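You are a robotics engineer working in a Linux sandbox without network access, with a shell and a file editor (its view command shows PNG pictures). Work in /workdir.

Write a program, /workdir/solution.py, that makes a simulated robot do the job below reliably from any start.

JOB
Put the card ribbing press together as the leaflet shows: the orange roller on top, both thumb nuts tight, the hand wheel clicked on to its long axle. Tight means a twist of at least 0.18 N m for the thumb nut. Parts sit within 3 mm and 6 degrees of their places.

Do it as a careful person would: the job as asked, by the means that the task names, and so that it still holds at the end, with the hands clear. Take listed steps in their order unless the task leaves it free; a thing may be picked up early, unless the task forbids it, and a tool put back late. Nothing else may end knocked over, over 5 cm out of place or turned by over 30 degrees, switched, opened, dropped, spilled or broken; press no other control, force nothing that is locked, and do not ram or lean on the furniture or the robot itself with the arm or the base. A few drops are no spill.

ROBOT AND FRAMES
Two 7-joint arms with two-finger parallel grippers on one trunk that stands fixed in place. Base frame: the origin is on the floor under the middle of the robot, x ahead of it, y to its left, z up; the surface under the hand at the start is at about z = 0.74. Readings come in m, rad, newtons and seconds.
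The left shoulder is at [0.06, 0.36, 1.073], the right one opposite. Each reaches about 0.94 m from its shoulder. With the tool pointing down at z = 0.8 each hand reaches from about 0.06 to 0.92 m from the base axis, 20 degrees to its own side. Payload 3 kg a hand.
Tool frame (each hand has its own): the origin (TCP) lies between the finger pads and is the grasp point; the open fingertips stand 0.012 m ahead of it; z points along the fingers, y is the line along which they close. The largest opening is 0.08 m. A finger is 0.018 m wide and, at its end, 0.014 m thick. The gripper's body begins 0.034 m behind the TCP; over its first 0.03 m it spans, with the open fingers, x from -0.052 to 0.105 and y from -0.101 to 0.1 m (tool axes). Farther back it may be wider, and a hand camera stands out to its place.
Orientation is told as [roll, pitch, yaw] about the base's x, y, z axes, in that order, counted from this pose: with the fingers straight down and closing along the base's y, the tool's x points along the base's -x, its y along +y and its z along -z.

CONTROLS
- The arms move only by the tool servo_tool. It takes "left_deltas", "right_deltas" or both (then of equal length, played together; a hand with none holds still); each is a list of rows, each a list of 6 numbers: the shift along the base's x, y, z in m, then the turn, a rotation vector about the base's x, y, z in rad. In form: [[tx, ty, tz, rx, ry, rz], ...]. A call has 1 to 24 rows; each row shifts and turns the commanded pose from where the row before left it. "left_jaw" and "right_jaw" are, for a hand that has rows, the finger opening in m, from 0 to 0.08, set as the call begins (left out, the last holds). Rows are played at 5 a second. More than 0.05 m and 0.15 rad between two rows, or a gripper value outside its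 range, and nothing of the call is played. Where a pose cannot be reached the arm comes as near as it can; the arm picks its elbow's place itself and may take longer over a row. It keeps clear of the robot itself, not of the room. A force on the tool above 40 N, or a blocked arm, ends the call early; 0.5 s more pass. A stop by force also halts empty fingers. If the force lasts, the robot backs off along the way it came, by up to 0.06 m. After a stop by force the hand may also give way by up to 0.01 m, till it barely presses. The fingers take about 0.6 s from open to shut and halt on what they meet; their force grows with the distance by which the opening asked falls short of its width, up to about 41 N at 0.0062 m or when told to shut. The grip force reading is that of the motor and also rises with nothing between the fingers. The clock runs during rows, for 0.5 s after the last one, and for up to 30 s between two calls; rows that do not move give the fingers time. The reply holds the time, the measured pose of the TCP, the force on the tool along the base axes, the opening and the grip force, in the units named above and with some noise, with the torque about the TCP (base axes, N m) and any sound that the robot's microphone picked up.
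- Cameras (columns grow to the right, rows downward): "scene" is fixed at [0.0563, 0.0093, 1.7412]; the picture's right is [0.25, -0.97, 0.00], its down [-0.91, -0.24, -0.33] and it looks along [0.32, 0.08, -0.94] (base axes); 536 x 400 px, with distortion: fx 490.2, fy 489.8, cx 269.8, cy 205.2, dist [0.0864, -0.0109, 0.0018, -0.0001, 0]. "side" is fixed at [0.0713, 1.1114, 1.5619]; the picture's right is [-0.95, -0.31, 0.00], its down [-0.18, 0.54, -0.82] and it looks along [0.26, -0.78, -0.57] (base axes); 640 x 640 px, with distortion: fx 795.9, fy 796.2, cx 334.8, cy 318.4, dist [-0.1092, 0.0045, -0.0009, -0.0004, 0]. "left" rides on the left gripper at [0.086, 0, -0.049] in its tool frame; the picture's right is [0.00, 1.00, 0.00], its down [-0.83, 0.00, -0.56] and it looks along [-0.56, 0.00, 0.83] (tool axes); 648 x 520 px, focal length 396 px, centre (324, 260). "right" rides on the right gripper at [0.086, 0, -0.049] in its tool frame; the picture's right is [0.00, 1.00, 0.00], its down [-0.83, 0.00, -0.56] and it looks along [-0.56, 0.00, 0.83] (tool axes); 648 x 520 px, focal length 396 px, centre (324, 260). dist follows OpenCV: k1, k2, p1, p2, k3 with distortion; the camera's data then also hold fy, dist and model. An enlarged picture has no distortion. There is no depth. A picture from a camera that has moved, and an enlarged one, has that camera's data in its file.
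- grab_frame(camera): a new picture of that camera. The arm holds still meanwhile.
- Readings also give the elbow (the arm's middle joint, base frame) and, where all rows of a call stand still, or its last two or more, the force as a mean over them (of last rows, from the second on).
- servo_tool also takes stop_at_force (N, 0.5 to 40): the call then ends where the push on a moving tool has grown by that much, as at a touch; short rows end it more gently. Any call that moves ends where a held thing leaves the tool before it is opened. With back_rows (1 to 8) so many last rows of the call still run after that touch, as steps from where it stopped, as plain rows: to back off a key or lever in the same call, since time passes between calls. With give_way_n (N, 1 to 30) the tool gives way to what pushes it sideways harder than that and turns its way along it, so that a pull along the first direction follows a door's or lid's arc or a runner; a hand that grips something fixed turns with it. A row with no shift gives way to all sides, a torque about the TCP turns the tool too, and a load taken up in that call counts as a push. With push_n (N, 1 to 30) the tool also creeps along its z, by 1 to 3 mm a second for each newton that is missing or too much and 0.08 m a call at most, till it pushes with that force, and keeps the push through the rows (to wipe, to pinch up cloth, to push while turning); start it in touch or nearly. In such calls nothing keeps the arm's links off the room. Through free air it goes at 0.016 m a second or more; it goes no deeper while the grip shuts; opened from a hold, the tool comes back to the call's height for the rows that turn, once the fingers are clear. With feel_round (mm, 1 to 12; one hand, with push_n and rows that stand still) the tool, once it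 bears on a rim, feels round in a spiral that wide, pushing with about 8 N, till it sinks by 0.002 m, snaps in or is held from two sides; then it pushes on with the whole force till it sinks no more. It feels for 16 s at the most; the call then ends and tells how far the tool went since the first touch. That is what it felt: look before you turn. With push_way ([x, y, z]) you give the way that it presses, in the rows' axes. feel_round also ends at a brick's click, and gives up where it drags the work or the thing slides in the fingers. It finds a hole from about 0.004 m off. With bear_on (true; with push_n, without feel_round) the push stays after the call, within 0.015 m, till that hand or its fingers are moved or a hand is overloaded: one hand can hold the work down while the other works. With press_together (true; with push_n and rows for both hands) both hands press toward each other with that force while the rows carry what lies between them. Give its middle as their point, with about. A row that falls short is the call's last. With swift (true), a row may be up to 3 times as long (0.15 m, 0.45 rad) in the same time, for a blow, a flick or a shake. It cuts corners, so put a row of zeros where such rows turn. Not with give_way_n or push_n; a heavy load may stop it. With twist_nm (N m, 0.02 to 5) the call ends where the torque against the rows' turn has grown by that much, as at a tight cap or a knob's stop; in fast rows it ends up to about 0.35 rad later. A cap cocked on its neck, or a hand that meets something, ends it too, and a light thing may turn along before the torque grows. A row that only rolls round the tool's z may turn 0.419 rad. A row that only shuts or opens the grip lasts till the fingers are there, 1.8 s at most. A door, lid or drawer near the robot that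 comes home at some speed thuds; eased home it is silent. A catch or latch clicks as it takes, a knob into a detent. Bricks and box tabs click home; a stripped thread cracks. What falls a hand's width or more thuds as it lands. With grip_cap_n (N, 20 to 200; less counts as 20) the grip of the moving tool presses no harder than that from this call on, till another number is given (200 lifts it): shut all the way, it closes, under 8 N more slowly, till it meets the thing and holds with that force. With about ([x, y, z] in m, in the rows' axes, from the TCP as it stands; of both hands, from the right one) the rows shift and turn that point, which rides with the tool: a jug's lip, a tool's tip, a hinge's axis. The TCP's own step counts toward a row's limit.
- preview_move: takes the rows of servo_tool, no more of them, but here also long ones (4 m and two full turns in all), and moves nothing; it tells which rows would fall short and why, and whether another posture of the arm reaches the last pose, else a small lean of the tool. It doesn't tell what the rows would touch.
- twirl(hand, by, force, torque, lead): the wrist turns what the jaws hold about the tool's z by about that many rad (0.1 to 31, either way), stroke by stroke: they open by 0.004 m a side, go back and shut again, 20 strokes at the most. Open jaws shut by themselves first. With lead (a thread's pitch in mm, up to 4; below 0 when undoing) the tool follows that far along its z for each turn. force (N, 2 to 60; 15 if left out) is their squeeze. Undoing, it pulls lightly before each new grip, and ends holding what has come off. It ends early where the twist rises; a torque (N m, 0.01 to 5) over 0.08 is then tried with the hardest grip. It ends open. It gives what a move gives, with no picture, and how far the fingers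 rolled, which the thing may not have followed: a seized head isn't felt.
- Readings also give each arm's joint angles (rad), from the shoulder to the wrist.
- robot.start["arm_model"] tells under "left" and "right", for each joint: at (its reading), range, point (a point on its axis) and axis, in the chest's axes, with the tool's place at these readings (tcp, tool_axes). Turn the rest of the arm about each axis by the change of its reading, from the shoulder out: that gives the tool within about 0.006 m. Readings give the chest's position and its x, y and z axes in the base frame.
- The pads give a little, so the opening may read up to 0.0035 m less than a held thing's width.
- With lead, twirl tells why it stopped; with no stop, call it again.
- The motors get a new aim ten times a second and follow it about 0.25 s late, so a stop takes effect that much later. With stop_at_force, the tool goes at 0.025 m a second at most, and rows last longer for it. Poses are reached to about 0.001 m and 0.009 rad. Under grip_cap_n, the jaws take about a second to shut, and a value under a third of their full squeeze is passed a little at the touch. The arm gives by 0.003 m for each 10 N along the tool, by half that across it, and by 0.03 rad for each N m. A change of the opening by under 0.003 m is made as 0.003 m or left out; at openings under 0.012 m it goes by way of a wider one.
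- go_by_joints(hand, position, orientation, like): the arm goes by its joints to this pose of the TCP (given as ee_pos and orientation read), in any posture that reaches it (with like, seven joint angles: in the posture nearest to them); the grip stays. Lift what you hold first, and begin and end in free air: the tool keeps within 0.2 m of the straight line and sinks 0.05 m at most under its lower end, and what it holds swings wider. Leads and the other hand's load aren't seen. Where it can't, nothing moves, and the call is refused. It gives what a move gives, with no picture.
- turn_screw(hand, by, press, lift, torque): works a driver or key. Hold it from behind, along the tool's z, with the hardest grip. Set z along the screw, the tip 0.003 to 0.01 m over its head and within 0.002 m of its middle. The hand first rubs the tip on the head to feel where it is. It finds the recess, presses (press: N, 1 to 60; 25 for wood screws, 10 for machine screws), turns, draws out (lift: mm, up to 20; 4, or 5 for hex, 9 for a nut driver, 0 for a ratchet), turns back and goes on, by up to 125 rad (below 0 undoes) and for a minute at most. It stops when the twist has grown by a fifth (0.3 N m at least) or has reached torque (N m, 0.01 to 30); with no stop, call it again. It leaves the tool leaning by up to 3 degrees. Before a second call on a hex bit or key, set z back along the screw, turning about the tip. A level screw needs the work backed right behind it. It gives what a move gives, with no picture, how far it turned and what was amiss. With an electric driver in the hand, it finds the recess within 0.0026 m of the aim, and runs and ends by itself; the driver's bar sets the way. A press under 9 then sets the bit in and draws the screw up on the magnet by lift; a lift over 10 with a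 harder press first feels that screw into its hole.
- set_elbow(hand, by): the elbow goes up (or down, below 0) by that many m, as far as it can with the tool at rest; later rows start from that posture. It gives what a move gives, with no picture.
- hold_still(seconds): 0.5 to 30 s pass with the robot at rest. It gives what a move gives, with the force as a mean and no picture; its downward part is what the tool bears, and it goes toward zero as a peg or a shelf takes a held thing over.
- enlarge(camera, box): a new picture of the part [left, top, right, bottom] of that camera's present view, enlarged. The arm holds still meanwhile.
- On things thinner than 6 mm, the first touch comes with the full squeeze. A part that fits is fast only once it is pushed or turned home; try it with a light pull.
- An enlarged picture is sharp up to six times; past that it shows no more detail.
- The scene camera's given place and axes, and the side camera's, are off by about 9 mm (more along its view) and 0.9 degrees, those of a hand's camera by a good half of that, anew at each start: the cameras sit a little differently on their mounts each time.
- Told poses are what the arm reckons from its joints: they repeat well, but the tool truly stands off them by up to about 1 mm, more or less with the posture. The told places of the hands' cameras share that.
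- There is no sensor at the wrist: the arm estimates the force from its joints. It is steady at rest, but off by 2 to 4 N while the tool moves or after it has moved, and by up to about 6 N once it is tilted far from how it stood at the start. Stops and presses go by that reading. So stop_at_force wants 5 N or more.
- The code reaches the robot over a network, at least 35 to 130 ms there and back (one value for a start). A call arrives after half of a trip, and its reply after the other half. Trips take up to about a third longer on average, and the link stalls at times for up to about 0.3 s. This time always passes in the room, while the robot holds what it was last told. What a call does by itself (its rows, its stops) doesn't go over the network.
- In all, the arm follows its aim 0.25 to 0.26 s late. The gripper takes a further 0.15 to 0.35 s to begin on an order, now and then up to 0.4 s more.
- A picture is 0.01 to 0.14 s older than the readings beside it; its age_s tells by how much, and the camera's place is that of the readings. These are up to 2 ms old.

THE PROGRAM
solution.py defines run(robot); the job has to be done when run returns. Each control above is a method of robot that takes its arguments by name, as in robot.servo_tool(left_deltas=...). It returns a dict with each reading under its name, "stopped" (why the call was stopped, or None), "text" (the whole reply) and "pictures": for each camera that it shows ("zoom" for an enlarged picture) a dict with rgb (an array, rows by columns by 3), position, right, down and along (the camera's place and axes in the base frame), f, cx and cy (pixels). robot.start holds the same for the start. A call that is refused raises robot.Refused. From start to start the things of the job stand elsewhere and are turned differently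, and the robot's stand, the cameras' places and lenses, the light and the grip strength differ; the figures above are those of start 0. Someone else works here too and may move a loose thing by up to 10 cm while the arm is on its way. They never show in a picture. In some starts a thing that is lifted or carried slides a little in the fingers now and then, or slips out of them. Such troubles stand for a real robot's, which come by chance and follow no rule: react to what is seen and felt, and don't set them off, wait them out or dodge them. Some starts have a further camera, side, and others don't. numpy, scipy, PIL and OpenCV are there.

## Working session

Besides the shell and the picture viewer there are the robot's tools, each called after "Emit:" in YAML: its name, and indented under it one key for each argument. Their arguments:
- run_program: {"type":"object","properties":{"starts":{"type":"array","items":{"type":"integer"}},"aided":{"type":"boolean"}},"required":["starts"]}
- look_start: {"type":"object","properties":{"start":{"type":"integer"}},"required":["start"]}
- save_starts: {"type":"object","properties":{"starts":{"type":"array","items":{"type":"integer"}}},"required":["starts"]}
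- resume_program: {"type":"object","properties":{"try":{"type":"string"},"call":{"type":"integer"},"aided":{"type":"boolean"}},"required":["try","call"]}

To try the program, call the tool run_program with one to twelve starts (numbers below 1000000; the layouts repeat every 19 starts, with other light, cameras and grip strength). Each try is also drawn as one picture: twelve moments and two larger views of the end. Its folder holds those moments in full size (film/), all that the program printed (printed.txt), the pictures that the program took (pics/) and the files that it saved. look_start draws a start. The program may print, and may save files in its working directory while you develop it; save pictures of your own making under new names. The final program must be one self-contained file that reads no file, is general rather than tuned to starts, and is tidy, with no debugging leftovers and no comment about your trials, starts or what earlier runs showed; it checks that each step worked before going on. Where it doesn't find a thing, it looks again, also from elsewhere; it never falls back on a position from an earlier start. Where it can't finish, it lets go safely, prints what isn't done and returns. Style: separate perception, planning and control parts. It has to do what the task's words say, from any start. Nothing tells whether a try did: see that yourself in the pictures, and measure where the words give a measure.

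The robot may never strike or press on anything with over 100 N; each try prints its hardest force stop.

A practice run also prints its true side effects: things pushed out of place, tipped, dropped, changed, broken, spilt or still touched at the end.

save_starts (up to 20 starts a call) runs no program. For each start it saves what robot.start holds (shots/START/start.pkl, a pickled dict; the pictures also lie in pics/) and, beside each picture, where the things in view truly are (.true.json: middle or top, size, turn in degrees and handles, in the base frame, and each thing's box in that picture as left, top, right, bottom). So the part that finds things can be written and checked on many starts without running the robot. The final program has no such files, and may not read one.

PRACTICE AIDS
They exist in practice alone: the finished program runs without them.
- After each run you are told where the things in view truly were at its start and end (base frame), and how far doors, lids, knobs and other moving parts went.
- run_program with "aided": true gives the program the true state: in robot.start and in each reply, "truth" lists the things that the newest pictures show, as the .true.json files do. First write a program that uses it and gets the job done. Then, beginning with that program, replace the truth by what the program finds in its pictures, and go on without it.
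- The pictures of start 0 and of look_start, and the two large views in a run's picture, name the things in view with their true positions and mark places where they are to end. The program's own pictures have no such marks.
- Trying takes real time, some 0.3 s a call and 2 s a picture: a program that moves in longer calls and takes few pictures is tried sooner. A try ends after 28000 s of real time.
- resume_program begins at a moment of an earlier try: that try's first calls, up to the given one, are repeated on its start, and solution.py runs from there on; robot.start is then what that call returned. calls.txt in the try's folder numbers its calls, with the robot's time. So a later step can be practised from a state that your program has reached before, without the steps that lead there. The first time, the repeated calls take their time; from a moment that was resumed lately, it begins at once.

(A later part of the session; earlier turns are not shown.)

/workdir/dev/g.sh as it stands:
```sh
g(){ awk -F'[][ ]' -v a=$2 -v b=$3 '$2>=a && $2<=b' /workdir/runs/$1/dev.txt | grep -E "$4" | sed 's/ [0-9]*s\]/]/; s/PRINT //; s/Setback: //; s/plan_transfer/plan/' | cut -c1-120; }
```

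```bash
cd /workdir; wc -l src/*.py; cd dev; . g.sh; g 046_start198 380 435 . | cut -c1-220 | head -150
```

```text
   215 src/a_geometry.py
   256 src/b_models.py
   752 src/c_perception.py
   561 src/d_planning.py
   193 src/e_control.py
   553 src/f_job.py
  2530 total
[382]   extra {'fingers rolled': 1.518, 'strokes': 3}
[382]   stopped: the twist at the wrist rose to the torque asked for
[382] twirl True j [-0.06  0.65  0.35  1.74 -0.31  0.81 -1.38] 
[384] find_on_stud nut m=0.93 n=110 d=0.8/0.3  gap -0.8 
[385] set_jaw right 24.6 31.0N 
[386]   stopped: stopped in row 3 (right hand): the torque grew by the amount asked; the commanded pose is now the measu
[387] twist 0.22 True 
[388] set_jaw right 24.6 31.4N 
[389]   stopped: stopped in row 4 (right hand): the torque grew by the amount asked; the commanded pose is now the measu
[390] twist 0.3 True 
[392] find_frame frame m=0.77 n=204 d=1.0/0.2  
[392] find_in_seat nut m=0.96 n=109 d=0.3/0.2  
[392] plan_handover NONE 
[392] plan NONE (21s)
[394] find_again nut m=0.87 n=110 d=0.3/0.6  
[396] find_again nut m=0.88 n=111 d=1.7/0.5  
[398] find_again nut m=0.93 n=110 d=0.7/0.5  
[398] plan_handover NONE 
[398] plan NONE (20s)
[398] plan_dragging NONE 
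[398] there is no way to take the part
[404] find_frame frame m=0.60 n=375 d=1.5/0.1  
[404] find_frame frame m=0.49 n=297 d=0.8/0.1  
[405] identify hand wheel m=0.32 at [416. -92. 766.] tilt 81  
[406] identify hand wheel m=0.26 at [ 993. -343.  768.] tilt 74  
[407] identify thumb nut m=0.11 at [716. -27. 809.] tilt 87  
[408] identify thumb nut m=0.81 at [ 447. -197.  748.] tilt 14  
[409] identify hand wheel m=0.78 at [ 654. -383.  777.] tilt 89  
[409] plan_handover NONE 
[409] plan NONE (20s)
[412] find_again nut m=0.90 n=111 d=1.2/0.4  
[414] find_again nut m=0.89 n=110 d=1.7/0.5  
[416] find_again nut m=0.91 n=110 d=1.0/0.6  
[416] plan_handover NONE 
[416] plan NONE (22s)
[416] plan_dragging NONE 
[416] there is no way to take the part
[422] find_frame frame m=0.57 n=376 d=0.7/0.0  
[422] find_frame frame m=0.47 n=296 d=0.3/0.0  
[423] identify feed platform m=0.91 at [ 656. -103.  795.] tilt 1  
[424] identify hand wheel m=0.31 at [415.  -1. 766.] tilt 81  
[425] identify hand wheel m=0.23 at [ 922. -305.  767.] tilt 107  
[426] identify thumb nut m=0.11 at [717. -28. 807.] tilt 86  
[427] identify thumb nut m=0.78 at [ 446. -197.  748.] tilt 14  
[428] identify hand wheel m=0.81 at [ 653. -383.  777.] tilt 89  
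[428] plan feed platform 0.3 left hold [54  8 26] gc 0.3 tilt 1 0 slide 0  
[431] find_again platform m=0.91 n=352 d=4.6/1.7  
[433] fit platform m=0.92 n=625 d=0.3/0.4  
[434] feel reach_for short 0.8 F [ 2.3 -2.5 -0.4] 
[435] set_jaw left 5.5 31.1N 
```

```bash
cd /workdir; cat src/d_planning.py
```

```text
# ======================================================================================
# Planning
# ======================================================================================

STEEPEST_TOOL = 77 * DEG
FINGER_ROOM = 5 * MM
HOVER = 0.07
STAND_OFF = 0.12
STOPOVER_COST = 2.0
AWKWARD = 3.5
WRIST_BALL = lathe([(0, -90), (45, -80), (75, -50), (90, 0)], sides=24)


class Arm:
    """The kinematics of one arm. All methods work on many poses at once."""

    EASY_POSTURE = np.array([0, 0.3, 0, 2.0, 0, 0.85, 0])

    def __init__(self, name, model, chest):
        self.name = name
        self.zero = np.array(model["at"])
        self.points = apply(chest, model["point"])
        self.axes = unit(model["axis"]) @ chest[:3, :3].T
        self.tool = chest @ pose_of(model["tcp"], Rotation.from_matrix(model["tool_axes"]).as_matrix().T)
        self.low, self.high = np.array(model["range"]).T + [[0.12], [-0.12]]
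        self.low[3] = 0.7  # a straighter elbow has no reach left to give
        self.low[5] = 0.05  # a straight wrist may flip over
        self.roll_sense = np.sign(self.axes[6] @ self.tool[:3, 2])
        self.far_shoulder = self.points[0] * (1, -1, 1)
        self.shunned = []  # poses that the arm has failed to reach

    def forward(self, joints):
        """The tool's poses, and a point on each joint's axis with the axis."""
        moved = np.tile(np.eye(4), (len(joints), 1, 1))
        points, axes = [], []
        for point, axis, by in zip(self.points, self.axes, (joints - self.zero).T):
            points.append(moved[:, :3, :3] @ point + moved[:, :3, 3])
            axes.append(moved[:, :3, :3] @ axis)
            twist = np.zeros((4, 4))
            twist[:3, :3], twist[:3, 3] = np.cross(np.eye(3), axis), np.cross(point, axis)
            by = by[:, None, None]
            moved = moved @ (np.eye(4) + np.sin(by) * twist + (1 - np.cos(by)) * (twist @ twist))
        return moved @ self.tool, np.stack(points, axis=1), np.stack(axes, axis=1)

    def solve(self, poses):
        """Joint angles for the poses, with the elbow near the upright plane, and which poses they reach."""
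        joints = np.tile(self.EASY_POSTURE, (len(poses), 1))
        wrist = poses[:, :3, 3] - 0.2 * poses[:, :3, 2] - self.points[0]
        bearing = np.arctan2(wrist[:, 1], wrist[:, 0])
        yaw = np.arctan2(-poses[:, 0, 1] - poses[:, 1, 0], poses[:, 1, 1] - poses[:, 0, 0])
        joints[:, 0] = bearing * np.sign(self.axes[0, 2])
        joints[:, 6] = (bearing - yaw) * self.roll_sense
        leaning = np.array([0, 0, 4, 0, 1, 0, 0]) * 1e-5
        for damping in np.geomspace(0.03, 1e-4, 14):
            tools, points, axes = self.forward(joints)
            slopes = np.concatenate([np.cross(axes, tools[:, None, :3, 3] - points), 0.3 * axes], axis=2)
            errors = np.c_[poses[:, :3, 3] - tools[:, :3, 3],
                           0.15 * np.cross(tools[:, :3, :3], poses[:, :3, :3], axis=1).sum(axis=2)]
            steps = np.linalg.solve(slopes @ slopes.transpose(0, 2, 1) + np.diag(leaning + damping),
                                    slopes @ errors[..., None] - (leaning * joints)[..., None])[..., 0]
            joints += steps / np.maximum(np.abs(steps).max(axis=1, keepdims=True) / 0.5, 1)
        middle = (self.low[6] + self.high[6]) / 2
        joints[:, 6] = (joints[:, 6] - middle + np.pi) % (2 * np.pi) + middle - np.pi
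        return joints, np.linalg.norm(errors, axis=1) < 1.5 * MM

    def strain(self, poses, terrain):
        """How awkward each pose is for the arm: nothing when easy, infinite when out of reach."""
        joints, reached = self.solve(poses)
        spare = np.minimum(joints - self.low, self.high - joints)
        cost = np.sum(np.clip(1 - spare / 0.4, 0, 1) ** 2, axis=1) + 0.3 * joints[:, 2] ** 2 + 0.1 * joints[:, 4] ** 2
        wrists = np.tile(np.eye(4), (len(poses), 1, 1))
        wrists[:, :3, 3] = self.forward(joints)[1][:, 5]
        elbow_room = np.linalg.norm([wrists[:, :3, 3], poses[:, :3, 3] - 0.21 * poses[:, :3, 2]] - self.far_shoulder,
                                    axis=2).min(axis=0) - 0.255
        cost += np.clip(1 - elbow_room / 0.055, 0, 1)
        for shunned in self.shunned:
            cost += 4 * (np.linalg.norm((poses - shunned)[:, :3] * (0.1, 0.1, 0.1, 1), axis=(1, 2)) < 0.09)
        reached &= (spare.min(axis=1) > 0) & (elbow_room > 0) & (terrain.headroom(WRIST_BALL, wrists, 9 * MM) > 0)
        return np.where(reached, cost + 0.02 * joints[:, 6] ** 2, np.inf)

    def spine(self, pose):
        """Points along the middle of the arm, from the elbow to the flange."""
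        points = self.forward(self.solve(pose[None])[0])[1][0]
        corners = [points[3], points[5], apply(pose, (0, 0, -0.24)), apply(pose, (0, 0, -0.13))]
        return np.vstack([np.linspace(a, b, 8) for a, b in zip(corners, corners[1:])])


class Terrain:
    """How high things stand over each spot of the table."""

    CELL = 1.5 * MM
    COARSE_CELL = 10 * CELL
    CORNER = np.array([0.0, -0.9])

    def __init__(self, scene, without=()):
        self.floor, self.failed_grips = scene.floor, scene.failed_grips
        unexplored = scene.floor + 0.04
        self.heights = np.full((800, 1200), unexplored, np.float32)
        rim = box((-200, 200), (-455, 455), (0,))
        self._paint(apply(scene.board, rim), scene.floor - BOARD_THICKNESS)
        for part in scene.parts:
            self._paint(part.position + lathe([(part.kind.shape.radius / MM + 50, 0)]), scene.floor - BOARD_THICKNESS)
        solids = [apply(thing.pose, solid.corners) for thing in scene.fixtures + scene.parts
                  if thing not in without for solid in thing.kind.shape.solids]
        for corners in sorted(solids, key=lambda corners: corners[:, 2].max()):
            self._paint(corners, corners[:, 2].max())
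        self._grown = {}

    def _paint(self, corners, height):
        cells = np.round(((corners[:, :2] - self.CORNER) / self.CELL - 0.5)[:, ::-1] * 16).astype(np.int32)
        cv2.fillConvexPoly(self.heights, cv2.convexHull(cells), float(height), shift=4)

    def headroom(self, points, poses, berth=CELL):
        """For each pose, how far the points stay above all that lies within the berth of them."""
        size = 2 * round(berth / self.CELL) + 1
        if size not in self._grown:
            self._grown[size] = cv2.dilate(self.heights, cv2.getStructuringElement(cv2.MORPH_ELLIPSE, (size, size)))
        heights, room = self._grown[size], [np.zeros(0)]
        for start in range(0, len(poses), 100):
            some = np.float32(poses[start:start + 100])
            x, y, z = (some[:, :3, :3] @ np.float32(points.T) + some[:, :3, 3:]).transpose(1, 0, 2)
            i, j = (np.clip((a - corner) / self.CELL, 0, count - 1).astype(int)
                    for a, corner, count in zip((x, y), self.CORNER, heights.shape))
            room.append((z - heights[i, j]).min(axis=1))
        return np.concatenate(room)

    def open_space(self):
        """Three coarse maps: how far it is to anything but bare board, to a tall thing, and to the board's edge."""
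        above = self.heights - self.floor
        return [cv2.distanceTransform(np.uint8(~mask), cv2.DIST_L2, 5)[::10, ::10] * self.CELL
                for mask in (np.abs(above) > MM, above > 0.045, above < -MM)]


# ---------- Choosing a hand and a grip

@dataclass(eq=False)
class Grip:
    hold: Hold
    tool: np.ndarray  # in the part's axes
    cost: float = 0.0

    @property
    def opening(self):
        return self.hold.width * MM + 2 * FINGER_ROOM


@dataclass
class Transfer:
    """A part's way from one pose to another in one grip."""
    cost: float
    arm: Arm = None
    part: Thing = None
    grip: Grip = None
    source: np.ndarray = None
    target: np.ndarray = None
    seat: Seat = None  # None if the part is only put down, to be taken anew
    slide: float = 0.0
    onward: "Transfer" = None  # how the other hand takes the part over at the target, if it does


def cheapest(transfers):
    return min(transfers, key=lambda transfer: transfer.cost, default=Transfer(np.inf))


def meets_hand(points, tool, opening, margin):
    """Whether any of the points lies within the margin of the hand."""
    points, boxes = apply(inverse(tool), points)[:, None], hand_boxes(opening)
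    return np.all((points > boxes[:, 0] - margin) & (points < boxes[:, 1] + margin), axis=2).any()


@lru_cache(maxsize=None)
def grips_of(kind, holds=None):
    """Every grip in which the hand does not run into the part itself."""
    grips = []
    depths = ((PAD_MIDDLE, 0.0), (PAD_MIDDLE + 4 * MM, 0.9))
    for hold, side, lean, (depth, cost) in itertools.product(holds or kind.holds, (1, -1), range(0, 360, 15), depths):
        y = side * np.array(hold.axis, float)
        z = turn(*(lean * DEG * y))[:3, 2]
        grip = Grip(hold, pose_of(np.multiply(hold.point, MM) - depth * z, np.c_[np.cross(y, z), y, z]),
                    hold.cost + cost)
        if not meets_hand(kind.cloud, grip.tool, (hold.width + 4) * MM, 0.3 * MM):
            grips.append(grip)
    return grips


def grip_costs(arms, terrain, poses, grips, berths=((1.5 * MM, np.inf), (4.5 * MM, 0.6), (9 * MM, 0.2))):
    """What it costs to hold a part: a table by arm, pose of the part and grip."""
    tools = np.array(poses)[:, None] @ np.array([grip.tool for grip in grips])
    lean, slant = np.arccos(np.clip(-tools[..., 2, 2], -1, 1)), np.abs(tools[..., 2, 1])
    costs = np.where((lean < STEEPEST_TOOL) & (slant < 0.55), 1.5 * lean ** 2 + 3 * slant ** 2, np.inf)
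    openings = np.array([grip.opening for grip in grips])
    for opening in set(openings):
        for berth, cost in berths:
            which = np.isfinite(costs) & (openings == opening)
            costs[which] += np.where(terrain.headroom(hand_points(opening), tools[which], berth) < MM, cost, 0)
    costs = np.array([costs] * len(arms))
    for (arm, table), height in itertools.product(zip(arms, costs), (0, HOVER)):
        which = np.isfinite(table)
        table[which] += arm.strain(raised(tools[which], height), terrain) / 2
    return costs


def fit_for_seating(kind, grip):
    """The wheel needs a hand that leans away from the press; a nut, an upright hand."""
    if kind is WHEEL:
        return -0.75 < grip.tool[2, 2] < -0.2 and grip.tool[2, 0] > 0
    return grip.hold.for_seating and (kind is not NUT or grip.tool[2, 2] < -0.99)


def seat_costs(arms, terrain, frame, seats):
    """Where a part may be let go, as (pose, seat, slide), and the table of costs for these."""
    grips = grips_of(seats[0].kind)
    targets = [(raised(like, slide * MM), seat, slide * MM)
               for seat in seats for slide in seat.slides for like in seat.kind.likes(frame @ seat.pose)]
    costs = grip_costs(arms, terrain, [pose for pose, _, _ in targets], grips)
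    costs += [[3 * slide / seat.depth] for _, seat, slide in targets]
    return targets, costs + [0 if fit_for_seating(seats[0].kind, grip) else np.inf for grip in grips]


def pick_costs(arms, terrain, part):
    """The poses that the part may be taken to have, and the table of costs for taking it up."""
    sources, grips = part.kind.likes(part.pose), grips_of(part.kind)
    costs = grip_costs(arms, terrain, sources, grips) + [grip.cost for grip in grips]
    for failed in terrain.failed_grips:
        tools = inverse(failed) @ np.array(sources)[:, None] @ np.array([grip.tool for grip in grips])
        costs += 3 * ((np.linalg.norm(tools[..., :3, 3], axis=-1) < 8 * MM) & (tools[..., 2, 2] > np.cos(20 * DEG))
                      & (np.abs(tools[..., 1, 1]) > np.cos(20 * DEG)))
    return sources, costs


def best_transfer(arms, terrain, part, targets, leaving):
    """The best way to bring the part to one of the targets, given the costs of leaving it there."""
    sources, taking = pick_costs(arms, terrain, part)
    total = taking.min(axis=1) + leaving.min(axis=1, initial=np.inf)
    a, g = np.unravel_index(total.argmin(), total.shape)
    if not np.isfinite(total[a, g]):
        return Transfer(np.inf)
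    return Transfer(total[a, g], arms[a], part, grips_of(part.kind)[g], sources[taking[a, :, g].argmin()],
                    *targets[leaving[a, :, g].argmin()])


def free_spots(terrain, kind, count):
    """Places on the board with room for a part, roomiest and handiest for both arms first."""
    room, elbow_room, _ = terrain.open_space()
    enough = room > 0.5 * kind.shape.radius + 0.01
    places = terrain.CORNER + np.argwhere(enough) * terrain.COARSE_CELL
    merit = (np.minimum(room[enough], 0.1) + np.minimum(elbow_room[enough], 0.12)
             - 0.2 * np.linalg.norm(places - (0.5, 0), axis=1))
    spots = []
    for place in places[np.argsort(-merit)]:
        if len(spots) < count and all(np.linalg.norm(place - spot) > 0.06 for spot in spots):
            spots.append(place)
    return spots


def resting_poses(terrain, kind, rests):
    """Poses at which a part can be put down on the board with one of these sides up."""
    poses = []
    for spot, rest in itertools.product(free_spots(terrain, kind, 8), rests):
        lying = swing(unit(rest), UP)
        height = terrain.floor - (kind.shape.corners @ lying[2, :3]).min()
        yaws = range(0, 360, 45) if abs(rest[2]) < 1 else [0] if kind.round else range(0, 180, 30)
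        poses += [shift(*spot, height) @ turn(z=yaw * DEG) @ lying for yaw in yaws]
    return [pose for pose, room in zip(poses, terrain.headroom(kind.cloud, poses, 9 * MM)) if room > -MM]


def plan_stopover(arms, terrain, part, seating, rests):
    """The best way to put a part down so that it can be seated after one or two new grips."""
    kind, grips = part.kind, grips_of(part.kind)
    places = resting_poses(terrain, kind, rests)
    if not places:
        return Transfer(np.inf)
    poses = [like for place in places for like in kind.likes(place)]
    holding = grip_costs(arms, terrain, poses, grips).reshape(len(arms), len(places), -1, len(grips))
    onward = seating
    for _ in range(2):
        from_here = (holding + onward[:, None, None] + [grip.cost for grip in grips]).min(axis=(0, 2, 3))
        leaving = holding + STOPOVER_COST + from_here[:, None, None]
        onward = np.minimum(seating, leaving.min(axis=(1, 2)))
    return best_transfer(arms, terrain, part, [(pose,) for pose in poses], leaving.reshape(len(arms), -1, len(grips)))


def plan_setting_aside(arms, scene, part):
    """The best way to move a part to where it is easy to take later."""
    anyhow = np.zeros((len(arms), len(grips_of(part.kind))))
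    return plan_stopover(arms, Terrain(scene, [part]), part, anyhow, part.kind.rests[:1])


def has_room(scene, tool, opening):
    return Terrain(scene).headroom(hand_points(opening), [tool], 0)[0] > MM


def can_place(arm, scene, grip, pose):
    return np.isfinite(grip_costs([arm], Terrain(scene), [pose], [grip], berths=((0, np.inf),))).all()


def plan_putting_down(arm, scene, kind, grip, tool):
    """Where on the board to lay a part that the tool holds in this grip: flat if it can be, else as it hangs."""
< truncated 47 characters >nverse(grip.tool)
    for rests in (kind.rests[:1], kind.rests, [-grip.tool[:3, 2]]):
        poses = [like for place in resting_poses(terrain, kind, rests) for like in kind.likes(place)]
        costs = grip_costs([arm], terrain, raised(np.array(poses), 3 * MM), [grip]).ravel() if poses else []
        if np.isfinite(costs).any():
            return poses[np.argmin(costs)]
    return raised(hanging, -terrain.headroom(kind.cloud, [hanging])[0])


def taking_cost(arms, scene, part, without=()):
    return pick_costs(arms, Terrain(scene, [part, *without]), part)[1].min()


def hovering_costs(arm, terrain, tools):
    """What it costs to have the hand at each of these poses in free air, and to draw it back from there."""
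    costs = np.where(terrain.headroom(hand_points(WIDEST_OPENING)[::7], tools, 0.03) > 0.02, 0, np.inf)
    for back in (0, STAND_OFF):
        which = np.isfinite(costs)
        costs[which] += arm.strain(tools[which] @ shift(z=-back), terrain) / 2
    return costs


def plan_handover(arms, scene, part):
    """The best way to turn over a part that lies upside down: one hand passes it to the other, which faces it."""
    kind, terrain = part.kind, Terrain(scene, [part])
    sources, taking = pick_costs(arms, terrain, part)
    a, s, g = np.unravel_index(taking.argmin(), taking.shape)
    grip, plans = grips_of(kind)[g], []
    tools = np.array([shift(*spot, scene.floor + height) @ turn(z=yaw * DEG) @ turn(x=np.pi / 2) @ turn(z=roll * DEG)
                      for spot in free_spots(terrain, kind, 8) for height in (0.12, 0.17, 0.23)
                      for yaw in (-30, 0, 30, 150, 180, 210) for roll in range(0, 360, 30)])
    giving = taking[a, s, g] + hovering_costs(arms[a], terrain, tools) + 10 * (tools[:, 2, 3] - scene.floor)
    meetings, giving = tools[np.isfinite(giving)] @ inverse(grip.tool), giving[np.isfinite(giving)]
    for like, second in itertools.product(kind.likes(np.eye(4)), grips_of(kind) if len(meetings) else ()):
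        tool = like @ second.tool
        if (second.hold.for_seating and tool[:3, 2] @ kind.rests[0] < -0.99 and tool[:3, 2] @ grip.tool[:3, 2] < -0.85
                and not meets_hand(apply(tool, hand_points(second.hold.width * MM)),
                                   grip.tool, grip.hold.width * MM, 2.5 * MM)):
            costs = giving + second.cost + hovering_costs(arms[1 - a], terrain, meetings @ tool)
            meeting = meetings[costs.argmin()]
            plans.append(Transfer(costs.min(), arms[a], part, grip, sources[s], meeting,
                                  onward=Transfer(0, arms[1 - a], part, second, meeting @ like)))
    return cheapest(plans)


def plan_transfer(arms, scene, parts, seats, extra_costs=np.zeros((1, 1))):
    """The next move toward filling one of the seats with one of the parts.

    What lies on a part is set aside first. A part goes straight to its seat if that is easy, else by a stopover
    or by the other hand. Failing that, a neighbour makes room.
    """
    best = cheapest(plan_setting_aside(arms, scene, other) for part in parts for other in scene.lying_on(part))
    if np.isfinite(best.cost):
        return best
    targets, seating = seat_costs(arms, Terrain(scene, parts), scene.frame.pose, seats)
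    seating = seating + extra_costs[:, None]
    terrains = {part: Terrain(scene, [part]) for part in parts}
    best = cheapest(best_transfer(arms, terrains[part], part, targets, seating) for part in parts)
    sides = seats[0].kind.rests
    for rests, bearable in ((sides[:1], AWKWARD), (sides, 100)):
        if best.cost > bearable:
            best = cheapest([best] + [plan_stopover(arms, terrains[part], part, seating.min(axis=1), rests)
                                      for part in parts])
    if not np.isfinite(best.cost):
        best = cheapest(plan_handover(arms, scene, part) for part in parts)
    if np.isfinite(best.cost):
        return best
    return cheapest(plan_setting_aside(arms, scene, other) for part in parts for other in scene.loose()
                    if other.is_near(part, 0.12)
                    and taking_cost(arms, scene, part, [other]) < taking_cost(arms, scene, part) - 1)


def pressing_grips(part):
    """Ways to set the fingertips on top of a part as it lies; they straddle one that could roll."""
    points = apply(part.pose, part.kind.cloud)
    top = points[np.linalg.norm(points[:, :2] - part.position[:2], axis=1) < 0.012, 2].max()
    tip = inverse(part.pose) @ shift(*part.position[:2], top)
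    hold = Hold(tuple(tip[:3, 3] / MM), tuple(tip[:3, 1]), 0)
    tools = [tip @ turn(z=yaw * DEG) @ turn(y=lean * DEG) @ POINTING_DOWN @ shift(z=-FINGERTIP)
             for yaw in range(0, 360, 15) for lean in (0, 15, -15, 30, -30)]
    return [Grip(hold, tool) for tool in tools if not part.kind.round or abs(tool[2, 1]) < 0.3]


def plan_dragging(arms, scene, wanted):
    """The best way to draw a part that no grip can take, or its neighbour, to where it can be taken."""
    plans = []
    for part in [wanted] + [part for part in scene.loose() if part.is_near(wanted, 0.02)]:
        terrain, grips = Terrain(scene, [part]), pressing_grips(part)
        for length, bearing in itertools.product((0.02, 0.04, 0.07), range(0, 360, 30)):
            way = length * turn(z=bearing * DEG)[:3, 0]
            poses = [shift(*share * way) @ part.pose for share in (0, 0.35, 0.7, 1, 1.3)]
            if (terrain.headroom(part.kind.cloud, poses[1:]).min() < -4 * MM
                    or not scene.on_table(apply(poses[-1], part.kind.cloud)).all()):
                continue
            costs = grip_costs(arms, terrain, poses[:-1], grips).mean(axis=1)
            a, g = np.unravel_index(costs.argmin(), costs.shape)
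            if np.isfinite(costs[a, g]):
                later, moved = copy.copy(scene), Thing(part.kind, poses[-2])
                later.parts = [moved if other is part else other for other in scene.parts]
                if part is wanted:  # if no drag frees it, one that leads away from the frame is a beginning
                    then = min(taking_cost(arms, later, moved), 20 + 1 / distance(moved.pose, scene.frame.pose))
                else:
                    then = taking_cost(arms, later, wanted)
                plans.append(Transfer(costs[a, g] + 5 * length + part.kind.round + then, arms[a], part, grips[g],
                                      part.pose, moved.pose))
    return cheapest(plans)


def parts_shut_in(arms, scene, seats):
    """The loose parts that could be taken now, but hardly once the seats are filled."""
    later = scene.with_filled(seats)
    return [part for part in scene.loose() if distance(part.pose, scene.frame.pose) < 0.24
            and part.kind is not seats[0].kind
            and taking_cost(arms, later, part, scene.loose()) > max(AWKWARD, taking_cost(arms, scene, part) + 0.5)]


# ---------- Both hands at the frame, for the wheel

BRACING_HOLDS = tuple(Hold((x, 0, 4.5), (0, 1, 0), 56) for x in (-45, -25, 0))


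def plan_brace(arm, scene, seat, other_arm, other_tool, least_gap=0.0):
    """How to hold the press by its top plate while the other hand pushes the wheel on to this seat."""
    grips = grips_of(PLATE, BRACING_HOLDS)
    plate = scene.frame.pose @ turn(z=np.pi * (seat.pose[0, 3] < 0)) @ PLATE_SEATS[0].pose
    costs = grip_costs([arm], Terrain(scene), [plate], grips)[0, 0]
    other_spine = other_arm.spine(other_tool)
    other_hand = cKDTree(apply(other_tool, hand_points(WIDEST_OPENING)))
    for g in np.flatnonzero(np.isfinite(costs)):
        tool = plate @ grips[g].tool
        between_arms = cdist(arm.spine(tool), other_spine).min() - 0.16
        between_hands = other_hand.query(apply(tool, hand_points(grips[g].opening)[::5]))[0].min()
        gap = min(between_arms, between_hands)
        costs[g] += grips[g].cost + (30 * max(0.09 - gap, 0) if gap > least_gap else np.inf)
    g = costs.argmin()
    return Transfer(costs[g], arm, scene.frame, grips[g], plate)


def bracing_costs(arms, scene, seat):
    """What it costs the other arm to hold the press: a table by the arm and the grip that push the wheel on."""
    finished = scene.with_filled(PLATFORM_SEATS + PLATE_SEATS + NUT_SEATS)
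    finished.parts = [finished.frame] + finished.built_in
    targets, seating = seat_costs(arms, Terrain(finished), scene.frame.pose, [seat])
    costs = np.full((len(arms), len(grips_of(WHEEL))), np.inf)
    for a, g in np.argwhere(np.isfinite(seating.min(axis=1))):
        tool = targets[seating[a, :, g].argmin()][0] @ grips_of(WHEEL)[g].tool
        costs[a, g] = plan_brace(arms[1 - a], finished, seat, arms[a], tool, least_gap=0.03).cost
    return costs


def wheel_end(arms, scene):
    """The index of the end of the frame at which the wheel is easier to push on."""
    def cost(seat):
        later = copy.copy(scene)
        later.parts = [scene.frame] + scene.built_in + scene.loose(WHEEL)
        return plan_transfer(arms, later, scene.loose(WHEEL), [seat], bracing_costs(arms, scene, seat)).cost

    return int(np.argmin([cost(seat) for seat in WHEEL_SEATS]))


# ---------- Viewpoints and paths

def plan_lookout(arm, scene, x, y):
    """A pose for looking over the board from this far off its middle, or from as near to that as the arm gets."""
    tools = np.array([shift(max(scene.board[0, 3] + x - back, 0.36), scene.board[1, 3] + y,
                            scene.floor + 0.47 - back / 2)
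                      @ turn(y=14 * DEG - 1.5 * back) @ POINTING_DOWN for back in np.arange(0, 0.3, 0.02)])
    return tools[np.argmax(arm.strain(tools, Terrain(scene)) < 0.6)]


def plan_way_in(kind, source, grip):
    """The direction from which the open fingers come to a part: from above, unless the part itself is in the way."""
    tool, points = source @ grip.tool, apply(source, kind.cloud)
    for share in (0, 0.3, 0.6, 1):
        way = unit((1 - share) * unit(UP - tool[2, 1] * tool[:3, 1]) - share * tool[:3, 2])
        if not any(meets_hand(points, shift(*back * way) @ tool, grip.opening, min(back / 7, 3.5 * MM))
                   for back in np.arange(0.005, 0.045, 0.005)):
            break
    return way


def edges_in_sight(scene, thing, tools, mount, carried):
    """For each pose of the tool, how many of the thing's edges show past what the tool carries."""
    view = View({"rgb": np.zeros((*PICTURE_SIZE[::-1], 3)), "f": FOCAL_LENGTH, "cx": PICTURE_SIZE[0] / 2,
                 "cy": PICTURE_SIZE[1] / 2}, mount)
    counts = []
    for tool in tools:
        view.pose, view.blockers = tool @ mount, [(shape, tool @ pose) for shape, pose in carried]
        counts.append(len(visible_edges(*thing.body, view, scene.around(thing))))
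    return np.array(counts)


def plan_viewpoints(arm, scene, thing, mount, carried, reach):
    """Poses of the empty tool from which its camera looks at the thing from this far, the best first."""
    tools = nudges(0, 0, 0, 0, 0, np.arange(0, 360, 40) * DEG) @ POINTING_DOWN
    tools[:, :3, 3] = thing.position - tools[:, :3, :3] @ apply(mount, (0, -0.1 * reach, reach))
    strain = arm.strain(tools, Terrain(scene))
    tools, strain = tools[np.isfinite(strain)], strain[np.isfinite(strain)]
    return list(tools[np.argsort(-edges_in_sight(scene, thing, tools, mount, carried) / (3 + strain))])


def plan_peek(arm, scene, tool, mount, carried):
    """The pose near this one from which the camera sees enough of the frame past what the tool carries."""
    sideways = unit(tool[:3, 1] * (1, 1, 0))
    tools = np.array([shift(*by * sideways + abs(by) / 2 * UP) @ tool
                      for by in (0, 0.04, -0.04, 0.08, -0.08, 0.12, -0.12)])
    edges = np.minimum(edges_in_sight(scene, scene.frame, tools, mount, carried), 110)
    return tools[np.argmax(edges * np.isfinite(arm.strain(tools, Terrain(scene))))]


def even_sweep(arm, start, goal):
    """Poses from the start to the goal along which the joints turn evenly."""
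    ends = arm.solve(np.array([start, goal]))[0]
    count = int(max(distance(start, goal) / 0.02, np.abs(ends[1] - ends[0]).max() / 0.08)) + 2
    poses = arm.forward(np.linspace(*ends, count))[0]
    first, last = inverse(poses[0]) @ start, inverse(poses[-1]) @ goal
    return np.array([pose @ blend(first, last, share) for pose, share in zip(poses, np.linspace(0, 1, count))])


def lifted_clear(terrain, points, poses, least, clearance, climb):
    """The poses at the least heights, or as much higher as the points need to clear the board and all on it."""
    over_things = poses[:, 2, 3] - terrain.headroom(points, poses, 0.02) + 0.02
    over_board = terrain.floor + clearance - (poses[:, 2, :3] @ points.T).min(axis=1)
    steps, lifted = np.arange(len(poses)), poses.copy()
    lifted[:, 2, 3] = (np.max([least, over_things, over_board], axis=0)
                       - climb * np.abs(steps - steps[:, None])).max(axis=1)
    return lifted


def plan_path(arm, terrain, points, start, goal):
    """Poses that lead the empty hand up, well over all that stands in the way, and down to the goal."""
    poses = even_sweep(arm, start, goal)
    return [*lifted_clear(terrain, points, poses, np.linspace(start[2, 3], goal[2, 3], len(poses)), 0.075, 0.012), goal]


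def open_routes(terrain, radius, start, goal, count):
    """Curves between two spots; first those along which a thing of this radius would fall on open board."""
    room, from_tall, from_edge = terrain.open_space()
    danger = 0.3 + sum(weight * np.clip(1 - gap / wanted, 0, 1) for gap, wanted, weight
                       in ((room, 0.03 + radius / 2, 1), (from_tall, 0.08, 1.5), (from_edge, 0.09, 2.5)))
    s = np.linspace(0, 1, count)[:, None]
    bends = np.array(list(itertools.product(either_way(0.2, 0.05), repeat=4))) * min(1.0, count / 20)
    routes = start + s * (goal - start) + 3 * s * (1 - s) * ((1 - s) * bends[:, None, :2] + s * bends[:, None, 2:])
    middles = ((routes[:, 1:] + routes[:, :-1]) / 2 - terrain.CORNER) / terrain.COARSE_CELL
    strides = np.linalg.norm(np.diff(routes, axis=1), axis=2)
    return routes[np.argsort(np.sum(strides * (sample(danger.T, middles) + 5 * strides), axis=1))]


def plan_carry(arm, terrain, points, load, start, goal):
    """Poses that lead a hand with a part to the goal, low and over open board, where a slip does least harm."""
    poses = even_sweep(arm, start, goal)
    plain = (poses @ load.pose)[:, :2, 3]
    least = np.r_[start[2, 3], np.zeros(len(poses) - 2), goal[2, 3]]
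    routes = open_routes(terrain, load.kind.shape.radius, plain[0], plain[-1], len(poses))
    for route in [*routes[[0, 3, 10, 30, 100]], plain]:
        path = np.array([shift(*aside) @ pose for aside, pose in zip(route - plain, poses)])
        path = lifted_clear(terrain, points, path, least, 0.025, 0.025)
        strain = arm.strain(path, terrain)
        if strain.max() < max(strain[0], strain[-1]) + 0.6:
            break
    return [*path, goal]
```

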